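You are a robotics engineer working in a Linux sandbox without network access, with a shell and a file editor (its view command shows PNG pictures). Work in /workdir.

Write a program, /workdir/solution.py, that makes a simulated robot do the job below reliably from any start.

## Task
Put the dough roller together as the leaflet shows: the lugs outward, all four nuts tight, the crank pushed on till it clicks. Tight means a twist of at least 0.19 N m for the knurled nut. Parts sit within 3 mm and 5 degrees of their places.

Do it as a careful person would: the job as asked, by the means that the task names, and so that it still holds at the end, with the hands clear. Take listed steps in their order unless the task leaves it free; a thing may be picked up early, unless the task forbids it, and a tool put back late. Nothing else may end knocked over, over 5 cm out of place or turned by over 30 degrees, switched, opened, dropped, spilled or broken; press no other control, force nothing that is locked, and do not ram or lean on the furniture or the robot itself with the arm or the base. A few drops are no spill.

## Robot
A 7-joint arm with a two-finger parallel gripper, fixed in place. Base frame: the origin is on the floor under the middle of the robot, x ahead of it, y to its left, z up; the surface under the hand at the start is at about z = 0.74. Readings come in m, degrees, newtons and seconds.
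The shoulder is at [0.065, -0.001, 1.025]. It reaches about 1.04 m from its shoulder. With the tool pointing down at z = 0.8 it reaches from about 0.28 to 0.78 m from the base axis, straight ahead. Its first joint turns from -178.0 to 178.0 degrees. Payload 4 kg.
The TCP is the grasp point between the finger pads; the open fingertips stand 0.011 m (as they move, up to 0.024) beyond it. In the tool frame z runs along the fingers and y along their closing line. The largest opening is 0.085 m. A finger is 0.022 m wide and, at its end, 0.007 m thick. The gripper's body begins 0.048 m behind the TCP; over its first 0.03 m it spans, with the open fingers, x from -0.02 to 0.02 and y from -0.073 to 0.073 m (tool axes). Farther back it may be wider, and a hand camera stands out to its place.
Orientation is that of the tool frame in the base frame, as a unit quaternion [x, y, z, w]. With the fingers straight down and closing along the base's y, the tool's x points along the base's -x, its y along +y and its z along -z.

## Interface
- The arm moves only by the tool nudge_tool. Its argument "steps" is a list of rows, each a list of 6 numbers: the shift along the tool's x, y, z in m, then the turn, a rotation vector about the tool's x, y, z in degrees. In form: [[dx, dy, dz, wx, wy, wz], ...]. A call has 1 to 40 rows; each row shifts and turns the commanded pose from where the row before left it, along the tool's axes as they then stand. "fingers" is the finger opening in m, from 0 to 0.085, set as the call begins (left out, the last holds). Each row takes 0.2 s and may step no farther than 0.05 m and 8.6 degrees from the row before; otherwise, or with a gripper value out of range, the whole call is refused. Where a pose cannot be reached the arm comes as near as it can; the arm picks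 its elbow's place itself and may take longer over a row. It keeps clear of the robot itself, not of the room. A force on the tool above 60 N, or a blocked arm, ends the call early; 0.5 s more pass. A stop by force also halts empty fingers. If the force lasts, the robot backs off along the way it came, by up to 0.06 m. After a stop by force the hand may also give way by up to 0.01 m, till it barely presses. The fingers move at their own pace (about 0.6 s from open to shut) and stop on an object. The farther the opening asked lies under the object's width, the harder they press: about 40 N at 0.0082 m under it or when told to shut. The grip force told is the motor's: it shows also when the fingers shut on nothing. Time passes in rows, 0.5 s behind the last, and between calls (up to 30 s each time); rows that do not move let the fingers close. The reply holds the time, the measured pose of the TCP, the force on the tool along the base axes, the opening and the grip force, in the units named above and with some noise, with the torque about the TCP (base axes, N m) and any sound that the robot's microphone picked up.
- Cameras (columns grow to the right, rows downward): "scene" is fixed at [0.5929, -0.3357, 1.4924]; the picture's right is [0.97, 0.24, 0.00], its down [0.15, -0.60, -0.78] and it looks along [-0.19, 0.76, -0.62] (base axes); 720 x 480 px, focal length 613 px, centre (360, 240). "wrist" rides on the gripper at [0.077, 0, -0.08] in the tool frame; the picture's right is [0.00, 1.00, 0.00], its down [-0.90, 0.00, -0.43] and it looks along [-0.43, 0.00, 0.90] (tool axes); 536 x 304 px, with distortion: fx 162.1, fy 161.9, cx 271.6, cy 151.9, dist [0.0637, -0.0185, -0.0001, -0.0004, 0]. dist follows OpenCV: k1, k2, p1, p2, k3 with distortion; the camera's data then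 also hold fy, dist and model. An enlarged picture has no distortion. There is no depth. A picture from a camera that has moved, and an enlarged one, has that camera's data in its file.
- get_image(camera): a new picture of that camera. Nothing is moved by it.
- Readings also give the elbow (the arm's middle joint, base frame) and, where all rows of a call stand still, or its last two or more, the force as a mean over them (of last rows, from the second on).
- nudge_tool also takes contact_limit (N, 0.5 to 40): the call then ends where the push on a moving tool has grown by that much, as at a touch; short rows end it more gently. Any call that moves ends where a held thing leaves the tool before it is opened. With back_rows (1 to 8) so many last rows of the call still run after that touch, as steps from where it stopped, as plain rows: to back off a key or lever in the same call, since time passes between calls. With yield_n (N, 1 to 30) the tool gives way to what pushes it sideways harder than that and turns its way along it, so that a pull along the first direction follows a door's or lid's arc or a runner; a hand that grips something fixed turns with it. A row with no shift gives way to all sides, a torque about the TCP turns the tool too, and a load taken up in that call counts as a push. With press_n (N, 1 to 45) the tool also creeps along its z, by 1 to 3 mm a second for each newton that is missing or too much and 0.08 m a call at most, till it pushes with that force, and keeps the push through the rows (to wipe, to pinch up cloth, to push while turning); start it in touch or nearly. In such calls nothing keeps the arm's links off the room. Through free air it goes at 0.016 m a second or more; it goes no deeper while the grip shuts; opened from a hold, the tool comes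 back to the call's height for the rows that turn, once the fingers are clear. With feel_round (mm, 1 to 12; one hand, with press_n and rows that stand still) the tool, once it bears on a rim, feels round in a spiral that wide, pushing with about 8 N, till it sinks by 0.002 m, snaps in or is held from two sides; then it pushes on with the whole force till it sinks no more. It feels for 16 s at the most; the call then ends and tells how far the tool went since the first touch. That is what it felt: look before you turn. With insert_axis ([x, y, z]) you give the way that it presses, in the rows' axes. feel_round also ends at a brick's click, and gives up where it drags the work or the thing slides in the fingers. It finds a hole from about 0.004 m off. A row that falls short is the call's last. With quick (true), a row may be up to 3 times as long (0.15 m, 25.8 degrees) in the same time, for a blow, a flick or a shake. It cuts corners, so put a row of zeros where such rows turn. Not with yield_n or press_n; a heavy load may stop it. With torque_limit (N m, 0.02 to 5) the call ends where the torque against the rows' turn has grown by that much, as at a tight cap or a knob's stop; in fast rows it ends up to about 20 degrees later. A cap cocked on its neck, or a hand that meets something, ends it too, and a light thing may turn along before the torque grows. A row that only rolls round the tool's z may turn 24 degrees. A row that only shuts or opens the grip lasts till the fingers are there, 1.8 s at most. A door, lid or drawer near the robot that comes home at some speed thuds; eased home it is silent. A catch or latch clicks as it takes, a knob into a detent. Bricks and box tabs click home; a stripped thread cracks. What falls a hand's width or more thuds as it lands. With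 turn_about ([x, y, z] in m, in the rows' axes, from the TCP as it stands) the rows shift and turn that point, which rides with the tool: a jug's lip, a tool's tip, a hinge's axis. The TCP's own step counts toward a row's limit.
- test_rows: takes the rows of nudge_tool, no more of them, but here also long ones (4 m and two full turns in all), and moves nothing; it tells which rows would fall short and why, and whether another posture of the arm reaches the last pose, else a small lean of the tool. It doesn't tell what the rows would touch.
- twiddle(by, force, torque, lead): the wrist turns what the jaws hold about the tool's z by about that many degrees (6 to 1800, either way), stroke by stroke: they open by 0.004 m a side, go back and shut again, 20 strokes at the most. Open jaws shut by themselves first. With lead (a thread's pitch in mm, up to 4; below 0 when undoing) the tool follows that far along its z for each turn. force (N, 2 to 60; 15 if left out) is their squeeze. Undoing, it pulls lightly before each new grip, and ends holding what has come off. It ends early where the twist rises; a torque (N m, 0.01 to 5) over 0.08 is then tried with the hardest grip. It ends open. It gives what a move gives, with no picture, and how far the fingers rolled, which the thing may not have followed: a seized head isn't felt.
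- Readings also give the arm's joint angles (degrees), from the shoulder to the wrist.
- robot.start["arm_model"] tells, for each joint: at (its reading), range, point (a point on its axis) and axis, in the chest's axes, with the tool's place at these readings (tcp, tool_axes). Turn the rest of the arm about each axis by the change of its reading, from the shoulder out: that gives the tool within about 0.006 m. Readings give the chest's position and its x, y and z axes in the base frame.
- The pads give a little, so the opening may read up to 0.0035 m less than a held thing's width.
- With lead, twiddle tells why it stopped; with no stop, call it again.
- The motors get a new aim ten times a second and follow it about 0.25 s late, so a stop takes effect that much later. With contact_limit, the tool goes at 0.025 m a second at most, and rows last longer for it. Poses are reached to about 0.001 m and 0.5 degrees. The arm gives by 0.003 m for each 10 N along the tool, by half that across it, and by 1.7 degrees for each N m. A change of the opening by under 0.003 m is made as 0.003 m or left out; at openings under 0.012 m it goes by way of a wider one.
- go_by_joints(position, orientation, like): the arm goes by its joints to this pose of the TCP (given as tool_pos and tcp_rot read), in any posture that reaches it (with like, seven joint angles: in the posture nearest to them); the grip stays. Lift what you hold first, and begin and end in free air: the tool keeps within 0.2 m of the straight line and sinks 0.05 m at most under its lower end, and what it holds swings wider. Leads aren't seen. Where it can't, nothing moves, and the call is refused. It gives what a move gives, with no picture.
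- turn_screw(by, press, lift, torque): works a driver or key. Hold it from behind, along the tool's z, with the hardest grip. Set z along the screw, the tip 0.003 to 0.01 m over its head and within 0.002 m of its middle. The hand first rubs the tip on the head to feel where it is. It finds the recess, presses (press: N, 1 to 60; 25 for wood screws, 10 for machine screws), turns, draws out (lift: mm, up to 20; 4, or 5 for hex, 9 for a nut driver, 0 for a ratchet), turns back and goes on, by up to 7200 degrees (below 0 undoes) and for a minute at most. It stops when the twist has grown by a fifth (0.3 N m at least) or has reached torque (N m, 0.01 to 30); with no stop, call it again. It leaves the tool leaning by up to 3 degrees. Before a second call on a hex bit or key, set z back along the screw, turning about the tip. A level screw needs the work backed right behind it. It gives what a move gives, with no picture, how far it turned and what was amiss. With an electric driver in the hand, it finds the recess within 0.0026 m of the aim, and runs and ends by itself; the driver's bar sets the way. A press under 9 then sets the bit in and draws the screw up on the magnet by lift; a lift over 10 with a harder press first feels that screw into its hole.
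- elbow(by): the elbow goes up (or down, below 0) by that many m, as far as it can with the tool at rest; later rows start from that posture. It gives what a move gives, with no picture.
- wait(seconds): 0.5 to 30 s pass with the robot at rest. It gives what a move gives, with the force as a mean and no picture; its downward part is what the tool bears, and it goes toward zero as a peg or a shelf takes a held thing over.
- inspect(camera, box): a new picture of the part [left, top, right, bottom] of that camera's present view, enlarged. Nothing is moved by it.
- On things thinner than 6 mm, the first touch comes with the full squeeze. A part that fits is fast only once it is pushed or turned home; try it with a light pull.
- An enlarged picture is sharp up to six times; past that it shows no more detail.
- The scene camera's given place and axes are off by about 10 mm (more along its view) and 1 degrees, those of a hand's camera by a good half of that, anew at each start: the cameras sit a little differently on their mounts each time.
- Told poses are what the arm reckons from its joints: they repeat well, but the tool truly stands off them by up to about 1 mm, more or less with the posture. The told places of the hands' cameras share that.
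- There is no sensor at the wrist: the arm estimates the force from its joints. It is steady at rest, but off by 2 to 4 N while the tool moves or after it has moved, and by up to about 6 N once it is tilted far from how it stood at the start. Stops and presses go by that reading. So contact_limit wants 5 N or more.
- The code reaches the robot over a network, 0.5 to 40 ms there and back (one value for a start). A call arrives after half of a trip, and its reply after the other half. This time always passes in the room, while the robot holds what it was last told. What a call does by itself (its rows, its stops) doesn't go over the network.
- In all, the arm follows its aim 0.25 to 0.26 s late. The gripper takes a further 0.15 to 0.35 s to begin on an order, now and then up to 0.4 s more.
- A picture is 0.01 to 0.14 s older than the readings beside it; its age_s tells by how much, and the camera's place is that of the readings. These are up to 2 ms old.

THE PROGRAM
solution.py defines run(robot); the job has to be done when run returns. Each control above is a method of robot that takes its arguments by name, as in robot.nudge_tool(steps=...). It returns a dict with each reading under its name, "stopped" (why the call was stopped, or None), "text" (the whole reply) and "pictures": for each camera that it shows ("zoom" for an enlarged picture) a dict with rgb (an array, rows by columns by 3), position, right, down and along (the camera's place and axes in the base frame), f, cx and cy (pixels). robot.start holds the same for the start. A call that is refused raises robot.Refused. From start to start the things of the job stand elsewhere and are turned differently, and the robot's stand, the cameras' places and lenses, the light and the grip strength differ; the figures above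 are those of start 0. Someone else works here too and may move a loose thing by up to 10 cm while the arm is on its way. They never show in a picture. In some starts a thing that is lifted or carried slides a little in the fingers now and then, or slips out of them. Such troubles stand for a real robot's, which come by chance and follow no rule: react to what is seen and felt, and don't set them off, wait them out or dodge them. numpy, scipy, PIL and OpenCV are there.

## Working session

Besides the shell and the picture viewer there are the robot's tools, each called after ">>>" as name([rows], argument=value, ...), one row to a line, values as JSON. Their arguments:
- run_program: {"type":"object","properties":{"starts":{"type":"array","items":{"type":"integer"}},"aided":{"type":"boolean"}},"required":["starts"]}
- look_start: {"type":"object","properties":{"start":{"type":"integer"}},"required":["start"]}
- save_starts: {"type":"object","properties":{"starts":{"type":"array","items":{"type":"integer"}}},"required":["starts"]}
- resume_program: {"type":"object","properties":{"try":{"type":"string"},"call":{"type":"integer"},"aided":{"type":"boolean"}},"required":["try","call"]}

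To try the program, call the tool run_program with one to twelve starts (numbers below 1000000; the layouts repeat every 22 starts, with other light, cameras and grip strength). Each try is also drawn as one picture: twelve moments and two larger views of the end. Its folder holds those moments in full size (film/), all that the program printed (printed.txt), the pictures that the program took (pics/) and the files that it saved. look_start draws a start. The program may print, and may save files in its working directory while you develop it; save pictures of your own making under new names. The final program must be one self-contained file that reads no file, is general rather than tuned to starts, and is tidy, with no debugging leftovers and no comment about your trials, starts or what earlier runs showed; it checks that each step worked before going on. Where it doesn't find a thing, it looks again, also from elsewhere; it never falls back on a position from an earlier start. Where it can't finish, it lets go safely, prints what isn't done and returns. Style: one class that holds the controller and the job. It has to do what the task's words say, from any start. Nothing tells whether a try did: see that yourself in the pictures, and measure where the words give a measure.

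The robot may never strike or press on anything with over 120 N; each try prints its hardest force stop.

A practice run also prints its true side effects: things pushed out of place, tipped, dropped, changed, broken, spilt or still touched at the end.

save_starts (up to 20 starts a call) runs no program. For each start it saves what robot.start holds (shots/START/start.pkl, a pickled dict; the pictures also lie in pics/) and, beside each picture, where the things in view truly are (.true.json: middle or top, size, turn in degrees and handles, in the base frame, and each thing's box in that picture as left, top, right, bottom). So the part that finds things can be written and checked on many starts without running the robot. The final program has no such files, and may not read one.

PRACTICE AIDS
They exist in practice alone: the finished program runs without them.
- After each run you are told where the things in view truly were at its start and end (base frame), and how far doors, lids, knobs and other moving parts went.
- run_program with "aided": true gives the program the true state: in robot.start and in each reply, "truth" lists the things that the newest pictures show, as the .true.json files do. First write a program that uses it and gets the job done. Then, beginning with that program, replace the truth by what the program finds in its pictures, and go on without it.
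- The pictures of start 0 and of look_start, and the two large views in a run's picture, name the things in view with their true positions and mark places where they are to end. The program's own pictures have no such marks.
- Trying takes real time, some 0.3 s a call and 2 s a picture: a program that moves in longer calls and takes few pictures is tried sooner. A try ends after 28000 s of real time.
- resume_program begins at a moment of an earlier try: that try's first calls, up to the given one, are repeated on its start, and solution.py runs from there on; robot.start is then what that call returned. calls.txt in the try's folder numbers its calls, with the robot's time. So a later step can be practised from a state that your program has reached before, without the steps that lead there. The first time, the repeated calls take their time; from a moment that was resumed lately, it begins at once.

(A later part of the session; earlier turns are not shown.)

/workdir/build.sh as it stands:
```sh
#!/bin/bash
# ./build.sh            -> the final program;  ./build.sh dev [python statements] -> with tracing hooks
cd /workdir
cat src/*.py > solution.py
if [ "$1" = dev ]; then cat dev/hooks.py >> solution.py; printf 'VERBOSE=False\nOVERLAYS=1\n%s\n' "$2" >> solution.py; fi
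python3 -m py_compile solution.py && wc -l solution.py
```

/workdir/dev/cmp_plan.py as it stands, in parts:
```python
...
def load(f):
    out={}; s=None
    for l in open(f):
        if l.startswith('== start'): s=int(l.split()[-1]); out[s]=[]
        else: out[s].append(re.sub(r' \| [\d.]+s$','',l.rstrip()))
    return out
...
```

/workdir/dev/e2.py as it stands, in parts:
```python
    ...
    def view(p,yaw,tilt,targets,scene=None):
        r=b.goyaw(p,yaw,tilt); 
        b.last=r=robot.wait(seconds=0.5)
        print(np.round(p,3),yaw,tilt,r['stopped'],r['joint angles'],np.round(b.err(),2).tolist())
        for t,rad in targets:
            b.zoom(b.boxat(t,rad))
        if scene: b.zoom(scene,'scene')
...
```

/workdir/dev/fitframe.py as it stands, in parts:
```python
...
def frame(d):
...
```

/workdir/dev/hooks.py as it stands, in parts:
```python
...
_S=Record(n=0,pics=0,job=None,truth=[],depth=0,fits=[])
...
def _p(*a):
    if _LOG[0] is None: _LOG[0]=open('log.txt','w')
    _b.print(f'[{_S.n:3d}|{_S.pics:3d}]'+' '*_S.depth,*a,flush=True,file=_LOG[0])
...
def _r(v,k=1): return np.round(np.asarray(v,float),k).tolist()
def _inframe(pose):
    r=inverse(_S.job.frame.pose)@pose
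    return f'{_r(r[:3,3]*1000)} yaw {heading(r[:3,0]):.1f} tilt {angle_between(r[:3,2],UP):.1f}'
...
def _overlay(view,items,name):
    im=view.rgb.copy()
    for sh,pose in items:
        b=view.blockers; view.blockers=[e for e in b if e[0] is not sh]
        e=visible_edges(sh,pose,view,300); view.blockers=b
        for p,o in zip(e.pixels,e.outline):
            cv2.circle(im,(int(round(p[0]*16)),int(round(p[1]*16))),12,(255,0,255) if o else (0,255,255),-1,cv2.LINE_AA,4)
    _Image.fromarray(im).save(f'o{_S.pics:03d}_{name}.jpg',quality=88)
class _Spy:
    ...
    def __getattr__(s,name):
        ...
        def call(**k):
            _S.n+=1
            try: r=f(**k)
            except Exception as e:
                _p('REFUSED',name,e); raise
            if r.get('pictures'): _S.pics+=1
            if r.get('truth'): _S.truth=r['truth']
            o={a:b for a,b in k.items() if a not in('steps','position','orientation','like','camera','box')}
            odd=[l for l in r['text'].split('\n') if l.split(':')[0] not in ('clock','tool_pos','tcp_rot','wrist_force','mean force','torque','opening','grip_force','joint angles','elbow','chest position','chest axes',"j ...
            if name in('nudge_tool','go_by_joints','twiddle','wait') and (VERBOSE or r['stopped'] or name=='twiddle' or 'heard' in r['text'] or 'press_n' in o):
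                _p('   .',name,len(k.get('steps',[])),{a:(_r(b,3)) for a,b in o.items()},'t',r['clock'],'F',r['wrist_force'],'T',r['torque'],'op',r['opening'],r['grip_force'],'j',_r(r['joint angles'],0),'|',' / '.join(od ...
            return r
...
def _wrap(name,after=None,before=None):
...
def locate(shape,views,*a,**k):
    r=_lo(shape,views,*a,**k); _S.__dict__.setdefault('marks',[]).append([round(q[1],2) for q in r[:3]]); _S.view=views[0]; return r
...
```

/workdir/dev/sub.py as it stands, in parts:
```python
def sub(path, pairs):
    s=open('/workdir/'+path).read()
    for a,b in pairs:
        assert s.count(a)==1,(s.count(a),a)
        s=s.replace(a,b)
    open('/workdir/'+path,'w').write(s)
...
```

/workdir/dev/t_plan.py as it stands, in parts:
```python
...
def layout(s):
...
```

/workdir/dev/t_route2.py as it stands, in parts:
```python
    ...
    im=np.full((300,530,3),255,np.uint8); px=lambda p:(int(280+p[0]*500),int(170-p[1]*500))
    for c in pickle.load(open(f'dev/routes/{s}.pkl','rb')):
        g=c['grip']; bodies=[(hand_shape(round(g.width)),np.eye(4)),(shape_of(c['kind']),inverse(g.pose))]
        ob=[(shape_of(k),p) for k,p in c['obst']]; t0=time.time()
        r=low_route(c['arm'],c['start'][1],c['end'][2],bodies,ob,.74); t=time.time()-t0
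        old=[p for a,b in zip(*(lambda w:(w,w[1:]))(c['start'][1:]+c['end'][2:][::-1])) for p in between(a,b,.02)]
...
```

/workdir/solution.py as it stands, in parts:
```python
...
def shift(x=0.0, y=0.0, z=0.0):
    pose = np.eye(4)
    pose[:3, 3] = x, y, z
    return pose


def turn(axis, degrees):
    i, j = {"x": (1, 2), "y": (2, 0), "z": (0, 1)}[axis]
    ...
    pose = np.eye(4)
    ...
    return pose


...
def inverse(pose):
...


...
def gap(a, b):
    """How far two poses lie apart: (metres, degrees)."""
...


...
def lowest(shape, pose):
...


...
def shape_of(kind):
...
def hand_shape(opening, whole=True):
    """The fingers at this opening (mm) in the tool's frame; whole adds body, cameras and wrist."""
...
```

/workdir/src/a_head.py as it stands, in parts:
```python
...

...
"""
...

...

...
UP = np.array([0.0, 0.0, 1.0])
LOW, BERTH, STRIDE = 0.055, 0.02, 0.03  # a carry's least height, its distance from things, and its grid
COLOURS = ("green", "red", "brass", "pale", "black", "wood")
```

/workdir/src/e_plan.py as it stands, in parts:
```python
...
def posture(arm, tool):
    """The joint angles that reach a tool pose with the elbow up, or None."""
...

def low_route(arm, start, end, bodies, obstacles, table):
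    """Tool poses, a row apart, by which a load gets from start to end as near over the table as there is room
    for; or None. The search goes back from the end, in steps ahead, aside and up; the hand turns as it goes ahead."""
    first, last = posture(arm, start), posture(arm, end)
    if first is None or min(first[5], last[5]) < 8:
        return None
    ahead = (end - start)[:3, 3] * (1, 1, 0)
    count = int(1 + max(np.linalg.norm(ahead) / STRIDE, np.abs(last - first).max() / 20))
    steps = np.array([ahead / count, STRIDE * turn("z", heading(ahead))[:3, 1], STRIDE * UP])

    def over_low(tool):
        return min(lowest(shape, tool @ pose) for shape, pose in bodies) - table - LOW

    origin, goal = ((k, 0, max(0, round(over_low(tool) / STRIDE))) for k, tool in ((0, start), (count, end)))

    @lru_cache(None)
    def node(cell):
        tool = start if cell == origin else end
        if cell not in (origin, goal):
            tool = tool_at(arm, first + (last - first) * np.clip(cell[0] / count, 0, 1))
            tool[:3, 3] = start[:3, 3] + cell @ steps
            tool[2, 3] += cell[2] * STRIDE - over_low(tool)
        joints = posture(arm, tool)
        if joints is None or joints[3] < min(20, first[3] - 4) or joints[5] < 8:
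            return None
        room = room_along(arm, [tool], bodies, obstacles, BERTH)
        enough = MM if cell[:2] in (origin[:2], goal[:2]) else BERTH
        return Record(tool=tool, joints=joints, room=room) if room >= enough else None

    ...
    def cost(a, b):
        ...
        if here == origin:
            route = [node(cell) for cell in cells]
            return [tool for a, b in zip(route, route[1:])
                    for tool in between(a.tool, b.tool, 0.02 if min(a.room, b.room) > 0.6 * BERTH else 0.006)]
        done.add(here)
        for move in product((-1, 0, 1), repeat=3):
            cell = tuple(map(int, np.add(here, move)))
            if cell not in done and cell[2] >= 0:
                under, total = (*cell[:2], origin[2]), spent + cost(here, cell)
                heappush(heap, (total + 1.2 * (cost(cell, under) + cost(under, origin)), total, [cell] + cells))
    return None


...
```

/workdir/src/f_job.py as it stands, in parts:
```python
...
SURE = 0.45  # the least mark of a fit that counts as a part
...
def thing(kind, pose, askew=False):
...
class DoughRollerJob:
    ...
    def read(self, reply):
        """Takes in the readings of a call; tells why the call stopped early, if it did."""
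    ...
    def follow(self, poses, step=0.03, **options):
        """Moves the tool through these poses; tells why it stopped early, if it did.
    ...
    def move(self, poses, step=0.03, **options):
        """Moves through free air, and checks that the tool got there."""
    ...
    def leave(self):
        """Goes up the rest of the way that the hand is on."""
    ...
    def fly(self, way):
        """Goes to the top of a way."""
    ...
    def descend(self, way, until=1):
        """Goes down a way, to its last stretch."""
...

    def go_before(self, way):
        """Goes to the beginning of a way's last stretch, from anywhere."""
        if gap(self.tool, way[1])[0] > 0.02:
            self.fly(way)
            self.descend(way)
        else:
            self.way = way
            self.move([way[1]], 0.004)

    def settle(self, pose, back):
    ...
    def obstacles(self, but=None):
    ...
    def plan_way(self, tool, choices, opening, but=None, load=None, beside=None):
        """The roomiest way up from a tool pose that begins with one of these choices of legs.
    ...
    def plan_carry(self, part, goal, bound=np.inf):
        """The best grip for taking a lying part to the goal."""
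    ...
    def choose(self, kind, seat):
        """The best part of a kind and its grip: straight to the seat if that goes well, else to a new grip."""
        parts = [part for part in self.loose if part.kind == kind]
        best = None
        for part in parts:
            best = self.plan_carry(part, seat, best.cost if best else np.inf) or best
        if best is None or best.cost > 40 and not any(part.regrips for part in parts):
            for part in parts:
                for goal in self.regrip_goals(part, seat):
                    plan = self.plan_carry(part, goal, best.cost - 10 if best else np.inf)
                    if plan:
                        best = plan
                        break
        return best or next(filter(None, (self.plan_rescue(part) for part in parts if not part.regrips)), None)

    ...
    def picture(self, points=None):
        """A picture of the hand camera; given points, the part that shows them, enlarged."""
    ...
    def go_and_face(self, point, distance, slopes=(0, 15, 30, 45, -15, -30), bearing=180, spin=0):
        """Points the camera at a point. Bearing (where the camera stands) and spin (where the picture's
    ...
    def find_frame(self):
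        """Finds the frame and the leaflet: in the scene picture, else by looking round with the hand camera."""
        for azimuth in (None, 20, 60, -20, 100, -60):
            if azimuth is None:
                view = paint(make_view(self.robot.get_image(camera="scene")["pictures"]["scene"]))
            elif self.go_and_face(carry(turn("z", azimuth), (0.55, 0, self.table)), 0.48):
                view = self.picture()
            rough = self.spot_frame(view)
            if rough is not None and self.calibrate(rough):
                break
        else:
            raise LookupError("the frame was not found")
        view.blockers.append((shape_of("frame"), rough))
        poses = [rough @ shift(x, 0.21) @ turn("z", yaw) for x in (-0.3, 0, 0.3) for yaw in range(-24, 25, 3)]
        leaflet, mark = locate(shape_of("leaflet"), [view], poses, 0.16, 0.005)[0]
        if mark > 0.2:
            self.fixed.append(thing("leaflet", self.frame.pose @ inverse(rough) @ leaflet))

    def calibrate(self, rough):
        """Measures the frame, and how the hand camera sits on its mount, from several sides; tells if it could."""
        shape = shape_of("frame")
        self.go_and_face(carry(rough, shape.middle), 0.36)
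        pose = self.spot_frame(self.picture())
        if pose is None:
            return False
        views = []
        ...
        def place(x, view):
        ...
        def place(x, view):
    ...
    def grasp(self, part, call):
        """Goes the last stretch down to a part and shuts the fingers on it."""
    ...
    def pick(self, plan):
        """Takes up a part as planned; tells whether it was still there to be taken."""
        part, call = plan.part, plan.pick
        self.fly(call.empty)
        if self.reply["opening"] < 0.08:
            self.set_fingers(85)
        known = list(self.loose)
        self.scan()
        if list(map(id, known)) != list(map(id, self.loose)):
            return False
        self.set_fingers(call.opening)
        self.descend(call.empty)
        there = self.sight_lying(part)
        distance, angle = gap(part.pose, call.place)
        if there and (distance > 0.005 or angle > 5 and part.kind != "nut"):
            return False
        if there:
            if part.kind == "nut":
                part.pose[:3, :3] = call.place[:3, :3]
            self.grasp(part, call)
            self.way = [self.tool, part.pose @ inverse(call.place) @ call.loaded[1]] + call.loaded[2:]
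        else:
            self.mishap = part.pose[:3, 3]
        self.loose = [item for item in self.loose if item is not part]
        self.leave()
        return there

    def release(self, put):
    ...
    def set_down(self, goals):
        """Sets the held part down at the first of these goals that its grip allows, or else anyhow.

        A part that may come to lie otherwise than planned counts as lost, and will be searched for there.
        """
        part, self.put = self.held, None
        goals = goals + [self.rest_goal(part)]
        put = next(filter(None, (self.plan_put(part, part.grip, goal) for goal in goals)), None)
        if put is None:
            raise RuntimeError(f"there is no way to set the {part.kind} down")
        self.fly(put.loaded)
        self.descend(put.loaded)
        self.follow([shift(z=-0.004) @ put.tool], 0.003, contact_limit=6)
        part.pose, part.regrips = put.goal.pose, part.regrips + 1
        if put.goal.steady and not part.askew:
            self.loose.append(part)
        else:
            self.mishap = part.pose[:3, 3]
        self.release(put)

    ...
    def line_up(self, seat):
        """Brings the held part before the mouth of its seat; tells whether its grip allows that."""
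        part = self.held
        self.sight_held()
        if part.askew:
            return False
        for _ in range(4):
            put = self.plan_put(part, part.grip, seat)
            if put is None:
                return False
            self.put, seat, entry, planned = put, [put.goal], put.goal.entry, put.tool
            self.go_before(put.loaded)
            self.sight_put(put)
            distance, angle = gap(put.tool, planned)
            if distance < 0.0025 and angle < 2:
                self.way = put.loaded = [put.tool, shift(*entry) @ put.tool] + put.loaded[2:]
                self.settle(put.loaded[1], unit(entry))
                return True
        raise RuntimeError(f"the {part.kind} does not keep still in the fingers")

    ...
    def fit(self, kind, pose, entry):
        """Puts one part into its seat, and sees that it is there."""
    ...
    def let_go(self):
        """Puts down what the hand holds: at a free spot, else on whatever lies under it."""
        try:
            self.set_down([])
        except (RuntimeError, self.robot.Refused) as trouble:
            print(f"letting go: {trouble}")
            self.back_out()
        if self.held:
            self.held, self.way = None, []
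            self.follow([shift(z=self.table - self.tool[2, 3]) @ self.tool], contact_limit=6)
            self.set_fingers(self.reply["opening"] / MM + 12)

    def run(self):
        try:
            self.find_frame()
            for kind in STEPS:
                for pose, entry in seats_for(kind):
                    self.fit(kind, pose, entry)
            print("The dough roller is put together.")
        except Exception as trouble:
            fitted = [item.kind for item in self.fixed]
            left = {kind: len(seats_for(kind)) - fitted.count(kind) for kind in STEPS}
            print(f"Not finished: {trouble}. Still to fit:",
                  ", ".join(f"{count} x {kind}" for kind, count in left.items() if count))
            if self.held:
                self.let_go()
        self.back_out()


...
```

View /workdir/dev/m.png

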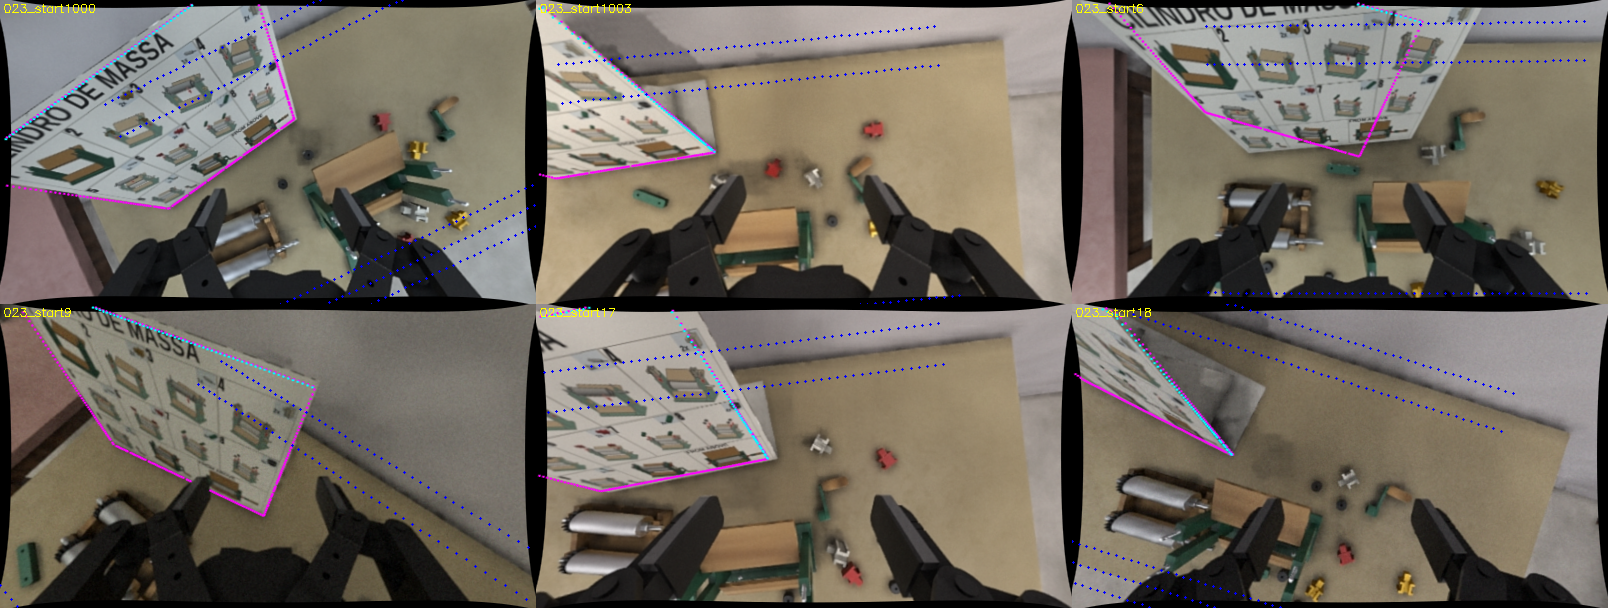

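```bash
cd /workdir; sed -n '/^def paint/,/^def visible_edges/p;/^def colour_match/,/^def is_missing/p;/^def fit_lying/,/^def roller_kind/p' src/d_vision.py | head -190; grep -n "^def " src/d_vision.py
```

```text
def paint(view, table=None):
    """Gives each pixel its share of each of COLOURS, judged against the table's colour."""
    logs = np.log(cv2.GaussianBlur(view.rgb.astype(np.float32), (0, 0), 0.8) + 8)
    tone = np.dstack([logs[..., 0] - logs[..., 1], logs[..., 2] - logs[..., 1], logs[..., 1]])
    expected, slack = ((0.09, -0.23), 0.13) if table is None else (table[:2], 0.05)
    tan = (np.abs(tone[..., :2] - expected) < slack).all(2)
    if tan.mean() > 0.08:
        table = np.median(tone[tan], axis=0)
    view.table = np.array([0.09, -0.23, 4.9]) if table is None else table
    warm, blue, light = np.moveaxis(tone - view.table.astype(np.float32), 2, 0)
    green = ramp(-warm, 0.17, 0.35)
    red = ramp(warm, 0.35, 0.6) * ramp(blue, -0.3, -0.1)
    plain = (1 - green) * (1 - red)
    brass = ramp(-blue - 0.8 * warm, 0.15, 0.35) * plain
    grey = ramp(blue, 0.05, 0.12) * plain
    wood = ramp(warm, 0.06, 0.13) * ramp(-blue, 0.03, 0.12) * plain * (1 - brass)
    view.colours = np.dstack([green, red, brass, grey * ramp(light, -0.8, -0.5),
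                              grey * ramp(-light, 0.3, 0.55), wood])
    view.bare = (np.abs(warm) < 0.07) & (np.abs(blue) < 0.08)
    return view


def project(view, points):
    """Pixels of points given in the camera's frame."""
    return view.centre + view.f * points[..., :2] / np.maximum(points[..., 2:], 0.005)


def cast(view, pixels, height):
    """Where the rays through these pixels meet the level plane at that height."""
    pixels = np.asarray(pixels, float)
    rays = np.concatenate([(pixels - view.centre) / view.f, np.ones(pixels.shape[:-1] + (1,))], -1)
    rays = rays @ view.pose[:3, :3].T
    return view.pose[:3, 3] + rays * (height - view.pose[2, 3]) / np.minimum(rays[..., 2:], -1e-3)


def visible_edges(shape, pose, view, most=400, border=3, blocked=True):
def colour_match(shape, pose, view):
    """How well the shape's outline has its own colour inside and another outside (0 to 1)."""
    edges = visible_edges(shape, pose, view, 200)
    if edges.outline.sum() < 6:
        return 0.0
    step = (np.maximum(1.5, shape.inset * edges.scale)[:, None] * edges.normals)[edges.outline]
    own = shape.colours[edges.index][edges.outline]
    inside, outside = (view.colours[(*np.clip(edges.pixels[edges.outline] + way * step, 0, view.size - 1)
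                                     .round().astype(int).T[::-1], own)] for way in (-1, 1))
    return float(np.mean(inside * (1 - 0.7 * outside)))


def slide_templates(shape, view, poses, radius, grain):
    """Slides the shape, in each of these poses, over the picture; gives (score, pose) best first."""
    depth = carry(inverse(view.pose) @ poses[0], shape.middle)[2]
    if depth < 0.03:
        return []
    zoom = min(1.0, depth / view.f / grain)
    lab = cv2.resize(view.lab, None, fx=zoom, fy=zoom, interpolation=cv2.INTER_AREA)
    colours = [cv2.resize(layer, lab.shape[1::-1], interpolation=cv2.INTER_AREA) for layer in cv2.split(view.colours)]
    dx, dy = (cv2.Sobel(lab, cv2.CV_32F, *order, scale=0.25) for order in ((1, 0), (0, 1)))
    maps = []
    for angle in np.arange(8) * np.pi / 8:
        along = np.linalg.norm(dx * np.cos(angle) + dy * np.sin(angle), axis=2)
        beside = np.linalg.norm(dy * np.cos(angle) - dx * np.sin(angle), axis=2)
        step = np.maximum(along - beside, 0)
        maps.append(cv2.GaussianBlur(step / (step + 8), (0, 0), 0.8))
    reach = int(np.ceil(radius * view.f * zoom / depth))
    maps = np.pad(np.array(maps + colours).astype(np.float32),
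                  ((0, 0), (reach + 4,) * 2, (reach + 4,) * 2))
    windows = np.lib.stride_tricks.sliding_window_view(maps, (2 * reach + 1,) * 2, axis=(1, 2))

    def total(layers, pixels):
        columns, rows = (pixels + 4).round().astype(int).T
        return windows[layers, rows, columns].sum(0)

    found = []
    for pose in poses:
        edges = visible_edges(shape, pose, view, 90)
        rim_points = edges.outline
        if rim_points.sum() < 10:
            continue
        pixels = (edges.pixels + 0.5) * zoom - 0.5
        ways = np.round(np.arctan2(edges.normals[:, 1], edges.normals[:, 0]) * 8 / np.pi).astype(int) % 8
        own, step = 8 + shape.colours[edges.index][rim_points], 1.5 * edges.normals[rim_points]
        score = total(ways, pixels) / (len(ways) + 10) + 0.6 * (
            total(own, pixels[rim_points] - step) - 0.7 * total(own, pixels[rim_points] + step)) / (len(own) + 10)
        row, column = np.unravel_index(score.argmax(), score.shape)
        middle = carry(pose, shape.middle)
        pixel = project(view, carry(inverse(view.pose), middle)) + (np.array([column, row]) - reach) / zoom
        found.append((score.max(), shift(*cast(view, pixel, middle[2]) - middle) @ pose))
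    return sorted(found, key=lambda entry: -entry[0])


def fit_lying(shape, pose, views, reaches, askew=False):
def fit_lying(shape, pose, views, reaches, askew=False):
    """Fits a shape that lies level, or else askew; gives its pose and a mark from 0 to 1."""
    """Fits a shape that lies level, or else askew; gives its pose and a mark from 0 to 1."""
    middle = shift(*carry(pose, shape.middle))
    middle = shift(*carry(pose, shape.middle))
    lift, tip = (0.004, 0.08) if askew else (0.0005, 1e-5)
    lift, tip = (0.004, 0.08) if askew else (0.0005, 1e-5)


    def place(x, view):
    def place(x, view):
        return middle @ twist(x) @ inverse(middle) @ pose, view.pose
        return middle @ twist(x) @ inverse(middle) @ pose, view.pose


    x, share, count = fit_edges(shape, views, place, [0.005, 0.005, lift, tip, tip, 0.1], reaches)
    x, share, count = fit_edges(shape, views, place, [0.005, 0.005, lift, tip, tip, 0.1], reaches)
    pose = place(x, views[0])[0]
    pose = place(x, views[0])[0]
    colour = np.mean([colour_match(shape, pose, view) for view in views])
    colour = np.mean([colour_match(shape, pose, view) for view in views])
    return pose, float(np.sqrt(share * colour) * count / (count + 10))
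    return pose, float(np.sqrt(share * colour) * count / (count + 10))




def look_alike(kind):
def look_alike(kind):
    """The turn, end for end or upside down, after which a part looks much the same."""
    """The turn, end for end or upside down, after which a part looks much the same."""
    return turn("z", 180) if kind in ROLLERS else shift(z=2 * shape_of(kind).middle[2]) @ turn("x", 180)
    return turn("z", 180) if kind in ROLLERS else shift(z=2 * shape_of(kind).middle[2]) @ turn("x", 180)




def right_way_round(kind, pose, views, askew=False):
def right_way_round(kind, pose, views, askew=False):
    """The pose, or its look-alike if that fits the pictures clearly better; a part with like sides, face up."""
    """The pose, or its look-alike if that fits the pictures clearly better; a part with like sides, face up."""
    if kind in ("spacer", "bridge"):
    if kind in ("spacer", "bridge"):
        return pose if pose[2, 2] >= 0 else pose @ look_alike(kind)
        return pose if pose[2, 2] >= 0 else pose @ look_alike(kind)
    if kind in ("nut", "crank"):
    if kind in ("nut", "crank"):
        return pose
        return pose
    (_, mark), (other, other_mark) = (fit_lying(shape_of(kind), guess, views, np.array([3, 2, 1, 0.6]) * MM, askew)
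    (_, mark), (other, other_mark) = (fit_lying(shape_of(kind), guess, views, np.array([3, 2, 1, 0.6]) * MM, askew)
                                      for guess in (pose, pose @ look_alike(kind)))
                                      for guess in (pose, pose @ look_alike(kind)))
    return other if other_mark > mark + 0.05 else pose
    return other if other_mark > mark + 0.05 else pose




def best_depth(shape, pose, views):
def best_depth(shape, pose, views):
    """Moves a pose along the first picture's line of sight till the shape has its colours in the others."""
    """Moves a pose along the first picture's line of sight till the shape has its colours in the others."""
    ray = unit(carry(pose, shape.middle) - views[0].pose[:3, 3])
    ray = unit(carry(pose, shape.middle) - views[0].pose[:3, 3])
    steps = np.arange(-0.04, 0.041, 0.002)
    steps = np.arange(-0.04, 0.041, 0.002)
    points = carry(pose, shape.points) + steps[:, None, None] * ray
    points = carry(pose, shape.points) + steps[:, None, None] * ray
    scores = -abs(steps)
    scores = -abs(steps)
    for view in views[1:]:
    for view in views[1:]:
        pixels = project(view, carry(inverse(view.pose), points))
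        pixels = project(view, carry(inverse(view.pose), points))
        columns, rows = np.clip(pixels, 0, view.size - 1).round().astype(int).T
        columns, rows = np.clip(pixels, 0, view.size - 1).round().astype(int).T
        scores += view.colours[rows, columns, shape.colours[:, None]].mean(0)
        scores += view.colours[rows, columns, shape.colours[:, None]].mean(0)
    return shift(*ray * steps[np.convolve(scores, np.ones(3), "same").argmax()]) @ pose
    return shift(*ray * steps[np.convolve(scores, np.ones(3), "same").argmax()]) @ pose




def locate(shape, views, poses, radius, grain=0.001, tries=3, askew=False):
def locate(shape, views, poses, radius, grain=0.001, tries=3, askew=False):
    """Fits of a lying shape within radius of these poses, as (pose, mark), the best first."""
    """Fits of a lying shape within radius of these poses, as (pose, mark), the best first."""
    fits, tried = [(poses[0], 0.0)], []
    fits, tried = [(poses[0], 0.0)], []
    reaches = np.array([4, 3, 2, 1.5, 1, 0.7] if askew else [3, 2, 1, 0.7]) * grain
    reaches = np.array([4, 3, 2, 1.5, 1, 0.7] if askew else [3, 2, 1, 0.7]) * grain
    apart = 8 * grain + 0.4 * askew * shape.radius
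    apart = 8 * grain + 0.4 * askew * shape.radius
    for _, pose in slide_templates(shape, views[0], poses, radius, grain):
    for _, pose in slide_templates(shape, views[0], poses, radius, grain):
        if all(gap(pose, other)[1] > 20 or gap(pose, other)[0] > apart for other in tried):
        if all(gap(pose, other)[1] > 20 or gap(pose, other)[0] > apart for other in tried):
5:def make_view(picture):
22:def ramp(values, low, high):
26:def paint(view, table=None):
48:def project(view, points):
53:def cast(view, pixels, height):
61:def visible_edges(shape, pose, view, most=400, border=3, blocked=True):
96:def sample(image, pixels):
100:def edge_peaks(view, edges, reach, count=3):
114:def fit_edges(shape, views, place, spread, reaches, start=None, most=400):
164:def colour_match(shape, pose, view):
176:def slide_templates(shape, view, poses, radius, grain):
218:def fit_lying(shape, pose, views, reaches, askew=False):
232:def look_alike(kind):
237:def right_way_round(kind, pose, views, askew=False):
248:def best_depth(shape, pose, views):
261:def locate(shape, views, poses, radius, grain=0.001, tries=3, askew=False):
276:def in_sight(shape, pose, view):
282:def evidence(shape, pose, view, mark):
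288:def around(point, radius):
292:def colour_at(view, points, colours, but=None):
306:def is_missing(shape, pose, view):
314:def roller_kind(pose, view):
321:def cover(view, shape, pose, tints=COLOURS):
332:def unexplained(view, colour):
340:def blobs(view, colour, height, whole=True, bare=0.1):
364:def triangulate(ray, colour, views):
```

```bash
cd /workdir && python3 - <<'E'
import sys; sys.path.insert(0,'dev')
from sub import *
sub('src/a_head.py',[('''LOW, BERTH, STRIDE = 0.055, 0.02, 0.03  # a carry's least height, its distance from things, and its grid
''','''LOW, BERTH, STRIDE = 0.055, 0.02, 0.03  # a load's least height, its distance from things, and its route's grid
''')])
sub('src/e_plan.py',[
('''def low_route(arm, start, end, bodies, obstacles, table):
    """Tool poses, a row apart, by which a load gets from start to end as near over the table as there is room
    for; or None. The search goes back from the end, in steps ahead, aside and up; the hand turns as it goes ahead."""
''','''def low_route(arm, start, end, bodies, obstacles, floor, borders):
    """Tool poses, a row apart, by which a load gets from start to end as low as there is room for; or None.

    It keeps over the height floor, and if it can within borders (lines, as of a convex hull). The search goes
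    back from the end in steps ahead, aside and up; the hand turns as it goes ahead.
    """
'''),
('''    def over_low(tool):
        return min(lowest(shape, tool @ pose) for shape, pose in bodies) - table - LOW

    origin, goal = ((k, 0, max(0, round(over_low(tool) / STRIDE))) for k, tool in ((0, start), (count, end)))
''','''    def height(tool):
        return min(lowest(shape, tool @ pose) for shape, pose in bodies) - floor

    origin, goal = ((k, 0, max(0, round(height(tool) / STRIDE))) for k, tool in ((0, start), (count, end)))
'''),
('cell[2] * STRIDE - over_low(tool)','cell[2] * STRIDE - height(tool)'),
('''                under, total = (*cell[:2], origin[2]), spent + cost(here, cell)
''','''                outside = max(0, (borders @ np.r_[(start[:3, 3] + cell @ steps)[:2], 1]).max())
                under, total = (*cell[:2], origin[2]), spent + cost(here, cell) + 3 * outside
'''),
])
sub('src/f_job.py',[
('''    def go_before(self, way):
        """Goes to the beginning of a way's last stretch, from anywhere."""
        if gap(self.tool, way[1])[0] > 0.02:
            self.fly(way)
            self.descend(way)
        else:
            self.way = way
            self.move([way[1]], 0.004)
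''','''    def carry_low(self, way):
        """Brings the held part to a way near over the table, so that it cannot fall far; tells if it found a route."""
        part = self.held
        bodies = [(hand_shape(round(part.grip.width)), np.eye(4)), (part.shape, inverse(part.grip.pose))]
        route = low_route(self.arm, self.tool, way[2], bodies, self.obstacles(), self.table + LOW + 0.025 * part.askew,
                          ConvexHull(np.array(self.ground)).equations)
        if route is None:
            return False
        try:
            for first in range(0, len(route), 10):
                self.move(route[first:first + 10])
                if abs(self.reply["joint angles"][2]) > 8:
                    self.read(self.robot.elbow(by=0.1))
        finally:
            up = self.plan_way(self.tool, [[]], part.grip.width)
            self.way = up.poses if up else route + way[3:]
        return True

    def go_before(self, way):
        """Goes to the beginning of a way's last stretch, from anywhere."""
        distance, angle = gap(self.tool, way[1])
        if distance < 0.02 and angle < 15 or self.held and self.way and self.carry_low(way):
            self.way = way
            self.move([way[1]], 0.004)
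        else:
            self.fly(way)
            self.descend(way)
'''),
('''        parts = [part for part in self.loose if part.kind == kind]
        best = None
        for part in parts:
            best = self.plan_carry(part, seat, best.cost if best else np.inf) or best
''','''        parts = sorted((part for part in self.loose if part.kind == kind),
                       key=lambda part: gap(part.pose, seat[0].pose)[0])
        best = None
        for part in parts:
            best = self.plan_carry(part, seat, best.cost - 8 if best else np.inf) or best
'''),
('''        """The best part of a kind and its grip: straight to the seat if that goes well, else to a new grip."""''',
 '''        """A near part of a kind and its grip: straight to the seat if that goes well, else to a new grip."""'''),
('''        """Finds the frame and the leaflet: in the scene picture, else by looking round with the hand camera."""''',
 '''        """Finds the frame: in the scene picture, else by looking round with the hand camera."""'''),
('''            if rough is not None and self.calibrate(rough):
                break
        else:
            raise LookupError("the frame was not found")
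        view.blockers.append((shape_of("frame"), rough))
        poses = [rough @ shift(x, 0.21) @ turn("z", yaw) for x in (-0.3, 0, 0.3) for yaw in range(-24, 25, 3)]
        leaflet, mark = locate(shape_of("leaflet"), [view], poses, 0.16, 0.005)[0]
        if mark > 0.2:
            self.fixed.append(thing("leaflet", self.frame.pose @ inverse(rough) @ leaflet))
''','''            if rough is not None and self.calibrate(rough):
                return
        raise LookupError("the frame was not found")

    def find_leaflet(self):
        """Looks behind the frame for the leaflet, which the hand has to keep clear of."""
        best = (None, 0.2)
        for along in (-0.25, 0, 0.25):
            stand = self.frame.pose @ shift(along, 0.21)
            if best[1] < SURE and self.go_and_face(stand[:3, 3], 0.52, (30, 40, 20)):
                poses = [stand @ shift(x) @ turn("z", yaw) for x in np.arange(-0.16, 0.17, 0.04)
                         for yaw in range(-24, 25, 3)]
                fits = locate(shape_of("leaflet"), [self.picture()], poses, 0.07, 0.005, 6)
                best = max(best, fits[0], key=lambda fit: fit[1])
        if best[0] is not None:
            self.fixed.append(thing("leaflet", best[0]))
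'''),
('''            self.find_frame()
''','''            self.find_frame()
            self.find_leaflet()
'''),
('''        """Takes up a part as planned; tells whether it was still there to be taken."""''','''        """Lifts a part as planned; tells whether it was still there to be taken."""'''),
('''        if there:
            if part.kind == "nut":
                part.pose[:3, :3] = call.place[:3, :3]
            self.grasp(part, call)
            self.way = [self.tool, part.pose @ inverse(call.place) @ call.loaded[1]] + call.loaded[2:]
        else:
            self.mishap = part.pose[:3, 3]
        self.loose = [item for item in self.loose if item is not part]
        self.leave()
        return there
''','''        if there:
            if part.kind == "nut":
                part.pose[:3, :3] = call.place[:3, :3]
            self.grasp(part, call)
            self.way = [self.tool, part.pose @ inverse(call.place) @ call.loaded[1]] + call.loaded[2:]
        else:
            self.mishap = part.pose[:3, 3]
        self.loose = [item for item in self.loose if item is not part]
        self.move([self.way[1]], 0.01)
        return there
'''),
('''        self.fly(put.loaded)
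        self.descend(put.loaded)
        self.follow([shift(z=-0.004)''','''        self.go_before(put.loaded)
        self.follow([shift(z=-0.004)'''),
('''            self.held, self.way = None, []
            self.follow([shift(z=self.table - self.tool[2, 3]) @ self.tool], contact_limit=6)
''','''            self.held, self.way = None, [shift(z=self.table - self.tool[2, 3]) @ self.tool, self.tool]
            self.follow(self.way[:1], contact_limit=6)
'''),
])
sub('dev/t_route2.py',[("bodies,ob,.74)","bodies,ob,.795,hull)"),("    for c in pickle.load(open(f'dev/routes/{s}.pkl','rb')):\n","    hull=ConvexHull(np.array(layout(s).ground)).equations\n    for c in pickle.load(open(f'dev/routes/{s}.pkl','rb')):\n")])
E
cat >> dev/hooks.py <<'E'
def _fl2(self,r):
    L=[t for t in self.fixed if t.kind=='leaflet']
    _p('leaflet',_S.marks,L and _inframe(L[0].pose),f'{_S.cpu:.1f}s')
    if L: _overlay(_S.view,[(L[0].shape,L[0].pose)],'leaflet')
_wrap('find_leaflet',_fl2,lambda self:setattr(_S,'marks',[]))
_lr=low_route
def low_route(*a):
    t=_time.process_time(); r=_lr(*a); _S.route=r
    _p('route',r and len(r),f'{_time.process_time()-t:.1f}s',_r(posture(a[0],a[1]) if posture(a[0],a[1]) is not None else [0],0),_r(posture(a[0],a[2]),0)); return r
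_wrap('carry_low',lambda self,r,way:r and _p('carried t',round(self.reply['clock']-_S.t0,1),'j',_r(self.reply['joint angles'],0),'miss',_r(gap(self.tool,way[2]),4)),lambda self,way:setattr(_S,'t0',self.reply['clock']))
E
sed -i "s/if name in('nudge_tool','go_by_joints','twiddle','wait') and (VERBOSE or/if name=='elbow': _p('   . elbow j',_r(_S.job.reply['joint angles'],0),'->',_r(r['joint angles'],0),'tool moved',_r(1000*(np.array(r['tool_pos'])-_S.job.reply['tool_pos'])),r['stopped'])\n            if name in('nudge_tool','go_by_joints','twiddle','wait') and (VERBOSE or/" dev/hooks.py
./build.sh dev "DoughRollerJob.fit=lambda *a:None"
```

```text
2155 solution.py
```

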